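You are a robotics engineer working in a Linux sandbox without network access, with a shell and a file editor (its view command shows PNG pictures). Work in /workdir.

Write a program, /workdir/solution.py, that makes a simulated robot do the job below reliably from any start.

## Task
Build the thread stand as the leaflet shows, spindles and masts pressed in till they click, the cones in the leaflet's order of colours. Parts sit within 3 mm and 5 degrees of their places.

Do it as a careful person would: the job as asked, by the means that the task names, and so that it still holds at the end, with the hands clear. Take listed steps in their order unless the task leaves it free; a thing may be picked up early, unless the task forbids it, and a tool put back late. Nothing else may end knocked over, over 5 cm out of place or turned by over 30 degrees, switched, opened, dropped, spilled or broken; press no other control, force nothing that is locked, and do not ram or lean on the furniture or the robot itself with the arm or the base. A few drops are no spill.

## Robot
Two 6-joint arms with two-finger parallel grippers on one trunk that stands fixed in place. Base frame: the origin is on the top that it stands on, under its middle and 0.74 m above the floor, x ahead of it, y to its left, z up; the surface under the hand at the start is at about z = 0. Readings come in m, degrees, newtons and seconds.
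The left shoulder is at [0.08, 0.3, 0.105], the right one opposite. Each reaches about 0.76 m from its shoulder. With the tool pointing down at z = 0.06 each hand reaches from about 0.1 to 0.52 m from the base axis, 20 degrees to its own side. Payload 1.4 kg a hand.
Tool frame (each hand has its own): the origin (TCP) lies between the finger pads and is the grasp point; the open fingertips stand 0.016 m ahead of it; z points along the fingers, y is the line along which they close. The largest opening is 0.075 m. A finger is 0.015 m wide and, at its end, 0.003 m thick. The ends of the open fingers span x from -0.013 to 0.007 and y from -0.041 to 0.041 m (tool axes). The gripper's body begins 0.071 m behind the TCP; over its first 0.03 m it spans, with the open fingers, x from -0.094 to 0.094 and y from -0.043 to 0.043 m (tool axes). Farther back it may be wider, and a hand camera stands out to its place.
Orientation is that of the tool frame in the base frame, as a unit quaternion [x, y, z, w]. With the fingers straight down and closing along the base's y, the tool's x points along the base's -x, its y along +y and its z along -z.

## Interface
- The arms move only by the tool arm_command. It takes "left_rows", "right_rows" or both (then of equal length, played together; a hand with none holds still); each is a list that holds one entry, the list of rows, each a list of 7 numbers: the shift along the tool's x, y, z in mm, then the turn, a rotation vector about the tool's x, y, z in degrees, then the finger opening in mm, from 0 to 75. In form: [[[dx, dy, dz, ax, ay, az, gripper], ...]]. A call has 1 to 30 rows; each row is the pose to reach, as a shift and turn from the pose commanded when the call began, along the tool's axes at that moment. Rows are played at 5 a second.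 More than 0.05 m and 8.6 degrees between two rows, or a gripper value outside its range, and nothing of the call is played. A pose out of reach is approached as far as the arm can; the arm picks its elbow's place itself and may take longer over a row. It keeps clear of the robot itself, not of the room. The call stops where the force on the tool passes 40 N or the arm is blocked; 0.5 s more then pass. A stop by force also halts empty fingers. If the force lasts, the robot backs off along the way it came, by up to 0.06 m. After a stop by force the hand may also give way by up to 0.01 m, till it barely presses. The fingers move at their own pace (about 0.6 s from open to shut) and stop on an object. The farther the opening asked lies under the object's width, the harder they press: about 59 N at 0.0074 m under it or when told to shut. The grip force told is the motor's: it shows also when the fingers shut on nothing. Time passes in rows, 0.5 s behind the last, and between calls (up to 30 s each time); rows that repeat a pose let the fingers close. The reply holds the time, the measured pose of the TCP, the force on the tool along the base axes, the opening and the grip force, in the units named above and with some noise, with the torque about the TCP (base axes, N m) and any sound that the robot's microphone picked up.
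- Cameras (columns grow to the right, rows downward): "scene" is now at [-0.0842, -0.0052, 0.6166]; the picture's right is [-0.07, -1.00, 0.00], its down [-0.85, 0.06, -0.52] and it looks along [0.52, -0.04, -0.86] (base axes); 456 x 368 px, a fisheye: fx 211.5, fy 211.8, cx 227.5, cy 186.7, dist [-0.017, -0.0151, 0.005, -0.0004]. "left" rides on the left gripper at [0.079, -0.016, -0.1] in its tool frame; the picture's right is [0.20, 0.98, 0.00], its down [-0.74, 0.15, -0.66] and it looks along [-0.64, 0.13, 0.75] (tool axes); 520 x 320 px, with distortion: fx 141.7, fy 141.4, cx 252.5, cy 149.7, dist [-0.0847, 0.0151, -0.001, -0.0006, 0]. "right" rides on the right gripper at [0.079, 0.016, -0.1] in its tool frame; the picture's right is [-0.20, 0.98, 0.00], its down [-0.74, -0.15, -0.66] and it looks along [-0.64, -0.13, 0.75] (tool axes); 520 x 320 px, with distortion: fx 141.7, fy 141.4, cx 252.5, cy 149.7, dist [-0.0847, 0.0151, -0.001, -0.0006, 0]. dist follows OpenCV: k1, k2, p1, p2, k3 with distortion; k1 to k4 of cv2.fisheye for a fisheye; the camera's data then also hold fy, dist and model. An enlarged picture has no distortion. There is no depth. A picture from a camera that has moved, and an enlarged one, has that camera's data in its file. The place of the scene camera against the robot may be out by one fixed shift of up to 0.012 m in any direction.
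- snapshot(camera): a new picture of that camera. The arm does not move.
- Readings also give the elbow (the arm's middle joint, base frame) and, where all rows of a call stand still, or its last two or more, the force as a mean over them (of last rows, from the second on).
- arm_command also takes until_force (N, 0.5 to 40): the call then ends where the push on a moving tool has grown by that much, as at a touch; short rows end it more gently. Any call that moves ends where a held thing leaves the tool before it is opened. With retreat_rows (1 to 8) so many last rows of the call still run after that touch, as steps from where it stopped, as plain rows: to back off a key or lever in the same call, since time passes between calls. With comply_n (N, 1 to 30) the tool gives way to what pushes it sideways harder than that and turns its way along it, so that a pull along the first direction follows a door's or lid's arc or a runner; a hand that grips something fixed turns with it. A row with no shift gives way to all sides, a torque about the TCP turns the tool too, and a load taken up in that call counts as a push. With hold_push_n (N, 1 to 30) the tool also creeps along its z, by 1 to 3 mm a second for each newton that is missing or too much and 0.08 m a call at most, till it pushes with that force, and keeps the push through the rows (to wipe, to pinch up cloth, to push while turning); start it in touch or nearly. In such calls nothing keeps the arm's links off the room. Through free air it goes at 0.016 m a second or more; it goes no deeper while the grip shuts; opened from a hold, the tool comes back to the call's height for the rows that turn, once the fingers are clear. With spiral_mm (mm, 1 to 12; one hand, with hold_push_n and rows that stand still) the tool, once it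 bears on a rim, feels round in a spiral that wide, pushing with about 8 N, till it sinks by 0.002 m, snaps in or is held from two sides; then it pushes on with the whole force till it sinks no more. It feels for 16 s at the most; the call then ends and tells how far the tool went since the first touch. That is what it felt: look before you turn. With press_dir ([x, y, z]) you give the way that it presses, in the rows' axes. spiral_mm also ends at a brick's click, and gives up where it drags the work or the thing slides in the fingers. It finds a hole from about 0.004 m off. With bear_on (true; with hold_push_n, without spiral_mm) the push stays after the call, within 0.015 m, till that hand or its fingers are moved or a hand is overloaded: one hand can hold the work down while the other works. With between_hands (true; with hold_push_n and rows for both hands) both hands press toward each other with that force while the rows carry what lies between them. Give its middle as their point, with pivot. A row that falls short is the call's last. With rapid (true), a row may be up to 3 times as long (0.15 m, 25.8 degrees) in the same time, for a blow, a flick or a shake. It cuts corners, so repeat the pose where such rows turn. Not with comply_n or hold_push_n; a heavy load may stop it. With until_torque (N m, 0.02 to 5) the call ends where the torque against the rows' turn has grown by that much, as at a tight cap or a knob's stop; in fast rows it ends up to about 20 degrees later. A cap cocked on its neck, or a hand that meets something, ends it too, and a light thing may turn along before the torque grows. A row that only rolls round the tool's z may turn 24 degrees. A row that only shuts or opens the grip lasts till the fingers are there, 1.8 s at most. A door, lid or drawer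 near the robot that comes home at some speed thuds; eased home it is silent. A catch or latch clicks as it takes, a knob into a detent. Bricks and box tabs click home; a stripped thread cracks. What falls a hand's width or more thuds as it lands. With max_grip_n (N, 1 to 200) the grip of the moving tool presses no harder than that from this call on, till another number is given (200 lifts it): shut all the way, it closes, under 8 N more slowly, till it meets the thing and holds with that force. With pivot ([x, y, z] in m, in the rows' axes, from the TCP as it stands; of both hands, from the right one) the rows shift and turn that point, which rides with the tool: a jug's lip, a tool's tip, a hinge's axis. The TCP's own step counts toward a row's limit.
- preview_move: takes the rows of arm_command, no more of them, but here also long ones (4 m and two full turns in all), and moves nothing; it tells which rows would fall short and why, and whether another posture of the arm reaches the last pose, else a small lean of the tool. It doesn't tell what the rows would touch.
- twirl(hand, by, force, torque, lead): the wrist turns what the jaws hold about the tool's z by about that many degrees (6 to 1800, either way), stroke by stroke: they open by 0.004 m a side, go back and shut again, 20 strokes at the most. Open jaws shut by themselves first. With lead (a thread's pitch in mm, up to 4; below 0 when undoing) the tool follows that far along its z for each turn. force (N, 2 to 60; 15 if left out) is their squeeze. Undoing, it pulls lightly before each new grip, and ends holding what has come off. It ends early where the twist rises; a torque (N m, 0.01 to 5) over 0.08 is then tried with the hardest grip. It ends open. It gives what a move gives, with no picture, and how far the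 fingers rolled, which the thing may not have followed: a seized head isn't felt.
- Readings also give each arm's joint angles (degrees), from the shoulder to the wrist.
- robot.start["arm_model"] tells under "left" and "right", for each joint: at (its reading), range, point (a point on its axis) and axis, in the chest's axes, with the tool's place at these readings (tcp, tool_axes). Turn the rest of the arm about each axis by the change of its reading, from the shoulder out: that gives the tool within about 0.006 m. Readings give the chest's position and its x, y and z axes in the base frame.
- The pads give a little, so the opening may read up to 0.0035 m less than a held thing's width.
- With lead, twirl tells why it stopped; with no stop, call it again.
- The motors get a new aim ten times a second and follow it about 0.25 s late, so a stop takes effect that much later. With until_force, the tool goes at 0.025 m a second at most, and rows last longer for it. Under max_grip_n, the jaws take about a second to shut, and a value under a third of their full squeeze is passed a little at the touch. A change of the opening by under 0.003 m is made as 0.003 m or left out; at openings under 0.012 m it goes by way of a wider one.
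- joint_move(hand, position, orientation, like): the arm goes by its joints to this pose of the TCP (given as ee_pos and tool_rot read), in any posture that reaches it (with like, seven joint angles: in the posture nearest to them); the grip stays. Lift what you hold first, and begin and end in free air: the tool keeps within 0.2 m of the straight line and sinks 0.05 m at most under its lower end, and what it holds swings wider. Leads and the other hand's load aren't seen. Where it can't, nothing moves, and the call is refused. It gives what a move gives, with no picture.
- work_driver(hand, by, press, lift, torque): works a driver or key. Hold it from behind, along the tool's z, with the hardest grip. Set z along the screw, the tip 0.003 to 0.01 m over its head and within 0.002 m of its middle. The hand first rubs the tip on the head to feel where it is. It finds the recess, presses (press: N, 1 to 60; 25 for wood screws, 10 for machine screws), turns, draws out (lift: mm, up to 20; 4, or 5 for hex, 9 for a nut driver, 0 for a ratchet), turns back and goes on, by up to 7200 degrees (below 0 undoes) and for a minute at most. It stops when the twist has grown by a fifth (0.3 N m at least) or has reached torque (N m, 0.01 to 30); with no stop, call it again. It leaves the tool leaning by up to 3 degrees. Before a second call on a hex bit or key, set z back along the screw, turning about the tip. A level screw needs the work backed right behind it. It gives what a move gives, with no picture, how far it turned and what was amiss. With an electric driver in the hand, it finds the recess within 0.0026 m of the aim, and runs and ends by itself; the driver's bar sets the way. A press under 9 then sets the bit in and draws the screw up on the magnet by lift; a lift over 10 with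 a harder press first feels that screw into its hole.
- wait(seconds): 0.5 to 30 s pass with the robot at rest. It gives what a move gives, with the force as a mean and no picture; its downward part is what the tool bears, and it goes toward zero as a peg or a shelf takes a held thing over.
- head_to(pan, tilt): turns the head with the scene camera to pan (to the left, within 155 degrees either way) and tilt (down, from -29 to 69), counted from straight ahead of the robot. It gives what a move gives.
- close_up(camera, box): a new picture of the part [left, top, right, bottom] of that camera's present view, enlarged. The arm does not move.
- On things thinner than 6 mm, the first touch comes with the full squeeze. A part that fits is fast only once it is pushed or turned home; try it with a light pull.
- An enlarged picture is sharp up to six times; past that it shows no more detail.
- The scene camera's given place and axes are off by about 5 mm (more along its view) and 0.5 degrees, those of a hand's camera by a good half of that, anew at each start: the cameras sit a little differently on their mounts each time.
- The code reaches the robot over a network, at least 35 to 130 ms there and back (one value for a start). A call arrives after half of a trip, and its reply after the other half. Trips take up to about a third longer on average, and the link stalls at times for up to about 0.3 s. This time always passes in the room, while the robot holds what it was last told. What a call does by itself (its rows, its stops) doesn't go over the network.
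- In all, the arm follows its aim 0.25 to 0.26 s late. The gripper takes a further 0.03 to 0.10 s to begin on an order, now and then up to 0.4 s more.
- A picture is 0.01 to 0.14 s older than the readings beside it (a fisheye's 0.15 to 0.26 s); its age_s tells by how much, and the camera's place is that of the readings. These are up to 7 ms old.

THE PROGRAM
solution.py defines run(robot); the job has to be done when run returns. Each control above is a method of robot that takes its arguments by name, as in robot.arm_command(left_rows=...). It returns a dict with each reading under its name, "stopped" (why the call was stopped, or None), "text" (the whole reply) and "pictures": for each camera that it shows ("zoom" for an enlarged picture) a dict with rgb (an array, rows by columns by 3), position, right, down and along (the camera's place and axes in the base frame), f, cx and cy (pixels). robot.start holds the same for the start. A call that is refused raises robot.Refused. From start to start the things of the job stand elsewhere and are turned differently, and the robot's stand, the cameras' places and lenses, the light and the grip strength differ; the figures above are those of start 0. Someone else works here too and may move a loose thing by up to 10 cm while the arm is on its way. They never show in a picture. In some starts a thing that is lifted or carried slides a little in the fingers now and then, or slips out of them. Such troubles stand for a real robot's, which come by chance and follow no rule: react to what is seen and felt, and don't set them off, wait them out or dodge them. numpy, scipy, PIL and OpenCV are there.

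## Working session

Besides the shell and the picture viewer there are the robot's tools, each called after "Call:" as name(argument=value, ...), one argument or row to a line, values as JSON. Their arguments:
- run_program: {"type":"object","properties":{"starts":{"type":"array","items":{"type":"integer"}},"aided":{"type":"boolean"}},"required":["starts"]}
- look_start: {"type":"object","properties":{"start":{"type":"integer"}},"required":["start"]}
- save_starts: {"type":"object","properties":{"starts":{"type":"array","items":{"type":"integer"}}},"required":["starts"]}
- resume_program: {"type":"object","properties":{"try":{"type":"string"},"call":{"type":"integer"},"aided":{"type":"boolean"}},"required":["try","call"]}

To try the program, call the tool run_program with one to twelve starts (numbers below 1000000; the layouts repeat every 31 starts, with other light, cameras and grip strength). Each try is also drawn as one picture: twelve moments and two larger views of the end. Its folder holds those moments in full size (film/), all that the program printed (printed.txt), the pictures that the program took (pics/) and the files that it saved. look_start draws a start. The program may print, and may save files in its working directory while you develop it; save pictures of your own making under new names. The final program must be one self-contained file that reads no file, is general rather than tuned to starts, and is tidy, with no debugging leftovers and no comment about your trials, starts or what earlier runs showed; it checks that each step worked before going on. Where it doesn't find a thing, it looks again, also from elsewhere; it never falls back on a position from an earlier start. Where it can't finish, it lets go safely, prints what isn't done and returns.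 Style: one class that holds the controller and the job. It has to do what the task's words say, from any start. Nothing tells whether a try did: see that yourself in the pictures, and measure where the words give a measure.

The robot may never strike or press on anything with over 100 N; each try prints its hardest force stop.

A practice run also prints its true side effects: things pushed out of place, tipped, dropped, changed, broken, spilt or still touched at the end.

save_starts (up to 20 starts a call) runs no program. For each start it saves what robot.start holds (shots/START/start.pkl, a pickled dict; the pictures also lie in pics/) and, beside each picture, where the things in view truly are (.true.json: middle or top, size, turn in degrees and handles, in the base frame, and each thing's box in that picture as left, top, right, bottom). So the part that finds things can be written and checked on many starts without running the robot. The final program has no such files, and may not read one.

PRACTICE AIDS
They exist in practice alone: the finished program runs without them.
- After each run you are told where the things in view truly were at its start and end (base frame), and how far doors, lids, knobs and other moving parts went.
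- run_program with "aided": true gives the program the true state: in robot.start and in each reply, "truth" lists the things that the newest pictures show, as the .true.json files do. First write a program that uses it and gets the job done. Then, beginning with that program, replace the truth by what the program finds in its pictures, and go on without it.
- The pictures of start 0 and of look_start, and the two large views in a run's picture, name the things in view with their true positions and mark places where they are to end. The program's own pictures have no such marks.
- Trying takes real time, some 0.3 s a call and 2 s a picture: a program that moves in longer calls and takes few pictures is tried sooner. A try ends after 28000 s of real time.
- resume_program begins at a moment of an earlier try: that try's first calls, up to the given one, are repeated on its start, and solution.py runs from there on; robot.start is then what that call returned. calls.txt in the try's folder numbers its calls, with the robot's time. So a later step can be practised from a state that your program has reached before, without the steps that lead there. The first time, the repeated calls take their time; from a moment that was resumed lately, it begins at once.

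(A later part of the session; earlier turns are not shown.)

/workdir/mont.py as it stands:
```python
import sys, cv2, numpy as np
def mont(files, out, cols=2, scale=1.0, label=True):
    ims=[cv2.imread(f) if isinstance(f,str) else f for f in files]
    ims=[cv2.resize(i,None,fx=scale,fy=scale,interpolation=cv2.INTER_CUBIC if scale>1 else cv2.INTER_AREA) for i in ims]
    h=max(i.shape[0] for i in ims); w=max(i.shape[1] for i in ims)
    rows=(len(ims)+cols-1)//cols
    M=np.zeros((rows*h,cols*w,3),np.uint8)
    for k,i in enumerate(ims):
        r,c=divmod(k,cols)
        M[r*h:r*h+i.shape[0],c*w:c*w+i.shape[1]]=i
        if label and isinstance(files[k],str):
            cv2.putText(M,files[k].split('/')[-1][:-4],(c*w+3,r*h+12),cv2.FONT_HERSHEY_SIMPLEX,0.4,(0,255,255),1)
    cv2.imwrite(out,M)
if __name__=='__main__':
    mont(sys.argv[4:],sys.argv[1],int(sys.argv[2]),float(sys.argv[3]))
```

```bash
cd /workdir && cat debug.py dev.py
```

```text
# ======== practice only
import os,time,pickle,traceback
np.set_printoptions(precision=1,suppress=True,linewidth=220)
LOG=open('log.txt','w'); os.makedirs('dbg',exist_ok=True); NC=[0]; NP=[0]; JOB=[None]; CTX=['']; DYN=[]
def log(*a): LOG.write('%4d '%NC[0]+' '.join(' '.join(str(x).split()) if isinstance(x,np.ndarray) else str(x) for x in a)+'\n'); LOG.flush()
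_print=print
def print(*a):
    log('PRINT',*a)
    if not str(a[0]).startswith(('trying','looking')): _print(*a)
class Rob:
    def __init__(s,r): s.r=r; s.start=r.start; s.Refused=r.Refused; s.truth=None
    def __getattr__(s,n):
        f=getattr(s.r,n)
        def g(**k):
            NC[0]+=1; r=f(**k)
            if 'truth' in r: s.truth=r['truth']
            if n not in('close_up','snapshot'):
                ex=[l for l in r['text'].split('\n') if l and not l.startswith(('left_','right_','chest','head ','clock','right joints','left joints','stops so far'))]
                if ex or r['stopped']: log('   TEXT',str(ex)[:200],'w',r['left_gripper_width'],r['right_gripper_width'])
            return r
        return g
def _draw(view,thing,im,col):
    for s in thing.solids:
        p=apply(inverse(view.T)@thing.T,s.corners)
        if p[:,2].min()<0.01: continue
        uv=view.project(apply(thing.T,s.corners))
        cv2.polylines(im,[np.round(cv2.convexHull(uv.astype(np.float32))*16).astype(np.int32)],True,col,1,cv2.LINE_AA,4)
def pack(v): return ({k:x for k,x in v.data.items() if k!='rgb'},cv2.imencode('.jpg',v.rgb,[1,98])[1],v.T,v.white,[(c.T,[s.corners for s in c.solids]) for c in v.cover])
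def packt(L): return [(o.kind,o.colour,o.T) for o in L]
_fit=fit
def fit(thing,views,spread,others=(),levels=3):
    f=_fit(thing,views,spread,others,levels)
    if CTX[0]=='inspect' and levels==2: log('   insp',thing.kind,'d',(f.centre-thing.centre)*1000,'lean %.1f match %.2f seen %.2f'%(f.lean,f.match,f.seen))
    if levels==3 and views:
        ims=[]
        for v in views:
            im=v.rgb.copy(); _draw(v,f,im,(255,0,255)); c=np.zeros((456,im.shape[1],3),np.uint8); c[:im.shape[0]]=im; ims.append(c)
        NP[0]+=1; name='dbg/%04d_%03d_%s'%(NC[0],NP[0],thing.kind)
        cv2.imwrite(name+'.jpg',np.hstack(ims)[...,::-1])
        if KEEP: pickle.dump((packt([thing,f]),spread,packt(others),[pack(v) for v in views]),open(name+'.pkl','wb'))
        d=difference(f.T,thing.T); log('   fit',thing.kind,'d',d[:3]*1000,np.degrees(d[3:]),'m %.2f s %.2f'%(f.match,f.seen),'nv',len(views),'c',f.centre*1000,'lean %.1f'%f.lean,terr(f))
    return f
KEEP=True
NAMES={'spindle':'spindle','mast':'mast','holder':'cone holder','cone':'machine cone','bar':'guide bar'}
def terr(f):
    T=JOB[0].robot.truth
    if not T or not hasattr(JOB[0],'to_true'): return ''
    c=apply(JOB[0].to_true,f.centre); L=[(np.linalg.norm(np.array(t['centre'])-c),t) for t in T if t['name']==NAMES.get(f.kind)]
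    if not L: return ''
    e,t=min(L,key=lambda x:x[0]); return 'TE %s %s'%(' '.join(str((c-t['centre'])*1000).split()),t['tilt']) if e<0.04 else 'TE none'
def wrapm(name,pre=None,post=None):
    f=getattr(Job,name)
    def g(s,*a,**k):
        if pre: pre(s,*a,**k)
        t=time.process_time()
        r=f(s,*a,**k)
        if post: post(s,r,time.process_time()-t,*a,**k)
        return r
    setattr(Job,name,g)
def hd(T): return 'p%s hd %.0f tilt %.0f'%(' '.join(str((T[:3,3]*1000).round()).split()),heading(T[:3,2]),angle_between(T[:3,2],-UP))
def true_base(T):
    b=[t for t in T or [] if t['name']=='stand base']
    return pose([*b[0]['centre'][:2],0.03],turn(UP,b[0]['yaw']+90))@pose([0.0087,0,0]) if b else None
def pbase(s,r,t):
    tb=true_base(s.robot.truth or s.robot.start.get('truth'))
    if tb is not None: s.to_true=tb@inverse(s.base)
    log('base',s.base[:3,3]*1000,heading(s.base[:3,0]))
wrapm('find_base',post=pbase)
wrapm('calibrate_mount',post=lambda s,r,t,a:log('mount',a.hand,(a.mount-a.given_mount)[:3,3]*1000))
wrapm('read_leaflet',post=lambda s,r,t:log('colours',r))
wrapm('search',post=lambda s,r,t,o,a,k,c,n:[log('found',f.kind,f.colour,f.centre*1000,'lean %.0f match %.2f seen %.2f'%(f.lean,f.match,f.seen),terr(f)) for f in r])
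def pplan(r): return 'cost %.1f %s %s lean %.0f grip %.0f/%.0f | take %.1f %s open %.0f | put %.1f %s'%(r.cost,r.arm.hand,' '.join(str((r.part.centre*1000).round()).split()),r.part.lean,angle_between(r.grip.T[:3,2],-UP),r.grip.T[2,3]*1000,r.take.cost,hd(r.take.T),r.take.opening*1000,r.put.cost,hd(r.put.T))
wrapm('choose',post=lambda s,r,t,sl:log('=== ',r.part.kind,r.part.colour,'->',r.put.slot.name,'%.0fs'%t,pplan(r)))
wrapm('hover',pre=lambda s,a,*x:log('  hover',a.hand,x))
B0={}
wrapm('track_base',pre=lambda s,**k:B0.update(b=s.base),post=lambda s,r,t,**k:log('  track FAILED') if s.base is B0['b'] else log('  track',difference(s.base,B0['b'])[[0,1,5]]*1000) if abs(difference(s.base,B0['b'])).max()>0.0015 else None)
wrapm('register',pre=lambda s,a:B0.update(t=a.tool),post=lambda s,r,t,a:log('  reg',r,(a.tool-B0['t'])[:3,3]*1000,'%.0f'%getattr(a,'surprise',0)))
wrapm('settle',pre=lambda s,*a:B0.update(n=NC[0]),post=lambda s,r,t,a,T,P,tol:log('  settle',NC[0]-B0['n'],((apply(T,P)-apply(a.tool,P))*1000).ravel()))
def pglide(s,r,t,a,T,*x):
    P=s.guiding_points(a) if a.held else np.zeros((1,3)); log('  glide',T[:3,3]*1000,'err',((apply(a.tool,P)-apply(T,P))*1000).ravel(),'F',a.force,'w %.1f'%(a.width*1000))
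wrapm('glide',post=pglide)
wrapm('travel',post=lambda s,r,t,a,T:log('  travel',a.hand,hd(T),'err',(a.tool-T)[:3,3]*1000,'%.1fs'%t))
wrapm('set_fingers',post=lambda s,r,t,a,o,**k:log('  fingers %.1f'%(a.width*1000)))
wrapm('aim',pre=lambda s,a,sl,*x:log('  AIM',sl.name))
def ppress(s,r,t,a,*x,**k):
    import sys
    fr=sys._getframe(); names=[]
    while fr: names.append(fr.f_code.co_name); fr=fr.f_back
    DYN.append((NC[0],a.hand,joints_for(a.hand,a.command,clamp=True),a.q.copy(),a.sense.copy(),a.held and (a.held.kind,a.held.centre),[n for n in names if n in('settle','glide','travel','press','insert','aim','take','put','set_fingers')],a.in_step,a.force))
    if isinstance(CTX[0],Slot): sl=CTX[0]; log('   press',(apply(a.tool,s.guiding_points(a))[0]-(s.base@sl.T)[:3,3])*1000,'F',a.force,'w %.1f'%(a.width*1000))
wrapm('play',post=ppress)
wrapm('press',pre=lambda s,a,sl,*x:CTX.__setitem__(0,sl),post=lambda *a:CTX.__setitem__(0,''))
wrapm('stand_clear',pre=lambda s,a:CTX.__setitem__(0,''))
wrapm('inspect',pre=lambda s:CTX.__setitem__(0,'inspect'),post=lambda *a:CTX.__setitem__(0,''))
def report(job):
    r=job.robot.snapshot(camera='scene'); tb=true_base(r.get('truth'))
    if tb is not None:
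        log('END',' | '.join('%s %s %s'%(t['name'].split()[-1],' '.join(str((apply(inverse(tb),t['centre'])*1000).round()).split()),t['tilt']) for t in r['truth'] if t['name'] in NAMES.values()))
    pickle.dump(DYN,open('dyn.pkl','wb'))
def run(robot):
    job=JOB[0]=Job(Rob(robot))
    try: job.run()
    except Exception: log(traceback.format_exc()); _print('CRASH',traceback.format_exc()[-150:])
    report(job)
import glob,json,pickle,sys,os
for f in sorted(glob.glob('/workdir/src/[1-6]*.py')): exec(compile(open(f).read(),f,'exec'))
from mont import mont
np.set_printoptions(precision=4,suppress=True,linewidth=200)
def load(p):
    p=p[:-4] if p.endswith('.png') else p
    d=json.load(open(p+'.json')); d['rgb']=cv2.imread(p+'.png')[...,::-1].copy()
    return View(d)
def save(name,im,scale=1):
    im=np.clip(im,0,255).astype(np.uint8)
    if im.ndim==3: im=im[...,::-1]
    if scale!=1: im=cv2.resize(im,None,fx=scale,fy=scale,interpolation=cv2.INTER_CUBIC)
    cv2.imwrite('/workdir/view/'+name+'.png',im)
def last(k=1): return sorted(glob.glob('/workdir/runs/*'))[-k]
def survey_log(s,run='008'):
    d=pickle.load(open(f'/workdir/runs/{run}_start{s}/log.pkl','rb'))
    t=[t for t in d['truth'] if t['name']=='stand base'][0]
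    base=pose([*t['centre'][:2],0.03],turn(UP,t['yaw']+90))@pose([0.0095,0,0])
    g=sight_base(View(d['base']),base,0.04)
    return d,base,g.view.T
def draw(view,thing,im,k=1,col=(255,0,255)):
    for s in thing.solids:
        uv=(view.project(apply(thing.T,s.corners))+0.5)*k-0.5
        cv2.polylines(im,[np.round(cv2.convexHull(uv.astype(np.float32))*16).astype(np.int32)],True,col,1,cv2.LINE_AA,4)
def crop(view,things,k=4,pad=10,size=None,lines=True):
    im=cv2.resize(view.rgb,None,fx=k,fy=k,interpolation=cv2.INTER_CUBIC)
    if lines:
        for t in things: draw(view,t,im,k)
    uv=view.project(things[0].outline); lo=np.maximum((uv.min(0)-pad)*k,0).astype(int); hi=((uv.max(0)+pad)*k).astype(int)
    return im[lo[1]:hi[1],lo[0]:hi[0],::-1].copy()
```

Call:
run_program(
  starts=[2,10,11,12],
  aided=true,
)

```text
start 2: the program ran to its end; ended at 1011 s after 812 calls; force stops 0; side effects: none; picture: runs/012_start2/film.png
truly, at the start (base frame, m): stand base middle [0.35, -0.106, 0.018], turned -90.0 degrees; cone holder middle [0.468, 0.103, 0.031], turned -18.0 degrees; machine cone middle [0.477, 0.202, 0.054], turned -5.0 degrees; cone holder middle [0.474, 0.038, 0.031], turned -167.0 degrees; machine cone middle [0.235, 0.21, 0.054], turned -122.0 degrees; cone holder middle [0.471, -0.105, 0.031], turned 0.0 degrees; machine cone middle [0.197, 0.133, 0.054], turned -8.0 degrees; cone holder middle [0.47, -0.032, 0.031], turned 174.0 degrees; machine cone middle [0.314, 0.124, 0.054], turned -95.0 degrees; cone holder middle [0.414, -0.446, 0.031], turned -75.0 degrees; machine cone middle [0.381, 0.189, 0.054], turned 112.0 degrees; guide bar middle [0.203, -0.078, 0.017], turned 112.0 degrees; spindle middle [0.236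, -0.357, 0.071], turned 0.0 degrees; spindle middle [0.278, -0.357, 0.071], turned 0.0 degrees; spindle middle [0.32, -0.356, 0.071], turned 0.0 degrees; spindle middle [0.362, -0.356, 0.071], turned 0.0 degrees
truly, at the end (base frame, m): stand base middle [0.35, -0.106, 0.018], turned -90.0 degrees; cone holder middle [0.358, 0.01, 0.055], turned -66.0 degrees; machine cone middle [0.357, 0.01, 0.082], turned -54.0 degrees; cone holder middle [0.358, -0.048, 0.055], turned 155.0 degrees; machine cone middle [0.358, -0.048, 0.082], turned 157.0 degrees; cone holder middle [0.359, -0.107, 0.055], turned 31.0 degrees; machine cone middle [0.357, -0.107, 0.082], turned -7.0 degrees; cone holder middle [0.359, -0.164, 0.055], turned 124.0 degrees; machine cone middle [0.357, -0.164, 0.082], turned -83.0 degrees; cone holder middle [0.36, -0.222, 0.055], turned -36.0 degrees; machine cone middle [0.36, -0.221, 0.082], turned 103.0 degrees; guide bar middle [0.36, -0.108, 0.17], turned 91.0 degrees; mast middle [0.358, 0.048, 0.098], turned 81.0 degrees; mast middle [0.361, -0.262, 0.098], turned 60.0 degrees; pink banded cone middle [0.065, 0.605, 0.048], turned 0.0 degrees; orange banded cone middle [0.065, 0.527, 0.048], turned 70.0 degrees
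the stand is built

start 10: the program ran to its end; ended at 3546 s after 1385 calls; force stops 0; side effects: none; picture: runs/012_start10/film.png
truly, at the start (base frame, m): stand base middle [0.358, -0.1, 0.018], turned -90.0 degrees; cone holder middle [0.48, 0.046, 0.031], turned 0.0 degrees; machine cone middle [0.128, 0.161, 0.019], turned 90.0 degrees; cone holder middle [0.47, -0.216, 0.031], turned 34.0 degrees; machine cone middle [0.423, 0.222, 0.054], turned -117.0 degrees; cone holder middle [0.478, -0.066, 0.031], turned -17.0 degrees; machine cone middle [0.226, 0.132, 0.054], turned 166.0 degrees; cone holder middle [0.445, -0.416, 0.031], turned 179.0 degrees; machine cone middle [0.335, 0.135, 0.054], turned 150.0 degrees; cone holder middle [0.57, -0.373, 0.031], turned 95.0 degrees; machine cone middle [0.501, 0.166, 0.054], turned -113.0 degrees; guide bar middle [0.245, -0.1, 0.024], turned -90.0 degrees; spindle middle [0.244, -0.35, 0.071], turned 0.0 degrees; spindle middle [0.286, -0.35, 0.071], turned 0.0 degrees; spindle middle [0.328, -0.35, 0.071], turned 0.0 degrees; spindle middle [0.37, -0.35, 0.071], turned 0.0 degrees
truly, at the end (base frame, m): stand base middle [0.358, -0.1, 0.018], turned -90.0 degrees; cone holder middle [0.368, 0.017, 0.055], turned -32.0 degrees; machine cone middle [0.128, 0.161, 0.019], turned 90.0 degrees; cone holder middle [0.367, -0.042, 0.055], turned 83.0 degrees; machine cone middle [0.367, -0.042, 0.082], turned -163.0 degrees; cone holder middle [0.367, -0.1, 0.055], turned 19.0 degrees; machine cone middle [0.367, -0.101, 0.082], turned 170.0 degrees; machine cone middle [0.368, -0.16, 0.082], turned 163.0 degrees; machine cone middle [0.367, -0.217, 0.082], turned -93.0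 degrees; guide bar middle [0.245, -0.1, 0.024], turned -90.0 degrees; mast middle [0.448, -0.344, 0.104], turned 0.0 degrees; mast middle [0.496, -0.35, 0.104], turned 0.0 degrees; pink banded cone middle [0.065, 0.605, 0.048], turned 0.0 degrees; orange banded cone middle [0.065, 0.527, 0.048], turned 70.0 degrees; knurled nut middle [0.255, -0.65, 0.085], turned -90.0 degrees; cracked drive wheel middle [0.255, -0.65, 0.069], turned 0.0 degrees
not done: cone 1, mast 1, mast 2, the guide bar

start 11: the program ran to its end; ended at 1132 s after 877 calls; force stops 0; side effects: none; picture: runs/012_start11/film.png
truly, at the start (base frame, m): stand base middle [0.339, 0.1, 0.018], turned -87.0 degrees; cone holder middle [0.454, 0.251, 0.031], turned 3.0 degrees; machine cone middle [0.385, 0.337, 0.054], turned 3.0 degrees; cone holder middle [0.464, 0.192, 0.031], turned -167.0 degrees; machine cone middle [0.319, 0.334, 0.054], turned -73.0 degrees; cone holder middle [0.442, 0.046, 0.031], turned 82.0 degrees; machine cone middle [0.195, 0.359, 0.054], turned -109.0 degrees; cone holder middle [0.446, -0.026, 0.031], turned 130.0 degrees; machine cone middle [0.46, 0.393, 0.054], turned 57.0 degrees; cone holder middle [0.551, -0.217, 0.031], turned -101.0 degrees; machine cone middle [0.34, 0.442, 0.054], turned 172.0 degrees; guide bar middle [0.161, 0.088, 0.017], turned -118.0 degrees; spindle middle [0.32, -0.151, 0.071], turned 3.0 degrees; spindle middle [0.362, -0.15, 0.071], turned 3.0 degrees; spindle middle [0.404, -0.148, 0.071], turned 3.0 degrees; mast middle [0.446, -0.146, 0.104], turned 3.0 degrees
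truly, at the end (base frame, m): stand base middle [0.339, 0.1, 0.018], turned -87.0 degrees; cone holder middle [0.345, 0.158, 0.055], turned -63.0 degrees; machine cone middle [0.342, 0.216, 0.082], turned -51.0 degrees; cone holder middle [0.343, 0.215, 0.055], turned -143.0 degrees; machine cone middle [0.344, 0.158, 0.082], turned -131.0 degrees; cone holder middle [0.349, 0.1, 0.055], turned 67.0 degrees; machine cone middle [0.35, 0.101, 0.082], turned -146.0 degrees; cone holder middle [0.35, 0.042, 0.055], turned 171.0 degrees; machine cone middle [0.35, 0.043, 0.082], turned -24.0 degrees; cone holder middle [0.353, -0.015, 0.055], turned -20.0 degrees; machine cone middle [0.352, -0.015, 0.082], turned 75.0 degrees; guide bar middle [0.348, 0.098, 0.17], turned -87.0 degrees; mast middle [0.341, 0.254, 0.098], turned 2.0 degrees; mast middle [0.356, -0.056, 0.098], turned 42.0 degrees; orange banded cone middle [0.065, 0.727, 0.048], turned 70.0 degrees; pink banded cone middle [0.065, 0.805, 0.048], turned 0.0 degrees
the stand is built

start 12: the program ran to its end; ended at 1056 s after 709 calls; force stops 0; side effects: none; picture: runs/012_start12/film.png
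truly, at the start (base frame, m): stand base middle [0.358, -0.15, 0.018], turned -90.0 degrees; cone holder middle [0.485, 0.034, 0.031], turned 145.0 degrees; machine cone middle [0.263, 0.173, 0.054], turned 127.0 degrees; cone holder middle [0.48, -0.077, 0.031], turned 0.0 degrees; machine cone middle [0.35, 0.198, 0.054], turned -129.0 degrees; cone holder middle [0.467, -0.153, 0.031], turned -14.0 degrees; machine cone middle [0.255, 0.085, 0.054], turned 100.0 degrees; cone holder middle [0.578, -0.406, 0.031], turned 87.0 degrees; machine cone middle [0.413, 0.12, 0.054], turned -82.0 degrees; cone holder middle [0.464, -0.317, 0.031], turned -112.0 degrees; machine cone middle [0.492, 0.16, 0.054], turned -163.0 degrees; guide bar middle [0.185, -0.099, 0.011], turned 96.0 degrees; spindle middle [0.244, -0.4, 0.071], turned 0.0 degrees; spindle middle [0.286, -0.4, 0.071], turned 0.0 degrees; mast middle [0.454, -0.4, 0.104], turned 0.0 degrees; mast middle [0.496, -0.4, 0.104], turned 0.0 degrees
truly, at the end (base frame, m): stand base middle [0.359, -0.15, 0.018], turned -90.0 degrees; cone holder middle [0.368, -0.034, 0.055], turned 94.0 degrees; machine cone middle [0.367, -0.035, 0.082], turned 117.0 degrees; cone holder middle [0.368, -0.209, 0.055], turned -59.0 degrees; machine cone middle [0.367, -0.092, 0.082], turned -170.0 degrees; cone holder middle [0.368, -0.092, 0.055], turned 11.0 degrees; machine cone middle [0.367, -0.15, 0.082], turned 99.0 degrees; cone holder middle [0.368, -0.267, 0.055], turned 56.0 degrees; machine cone middle [0.367, -0.209, 0.082], turned -64.0 degrees; cone holder middle [0.368, -0.15, 0.055], turned -32.0 degrees; machine cone middle [0.369, -0.267, 0.082], turned -174.0 degrees; guide bar middle [0.185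, -0.099, 0.011], turned 96.0 degrees; mast middle [0.368, 0.005, 0.099], turned 70.0 degrees; mast middle [0.369, -0.305, 0.098], turned 41.0 degrees; pink banded cone middle [0.065, 0.555, 0.048], turned 0.0 degrees; orange banded cone middle [0.065, 0.477, 0.048], turned 70.0 degrees
not done: the guide bar
```

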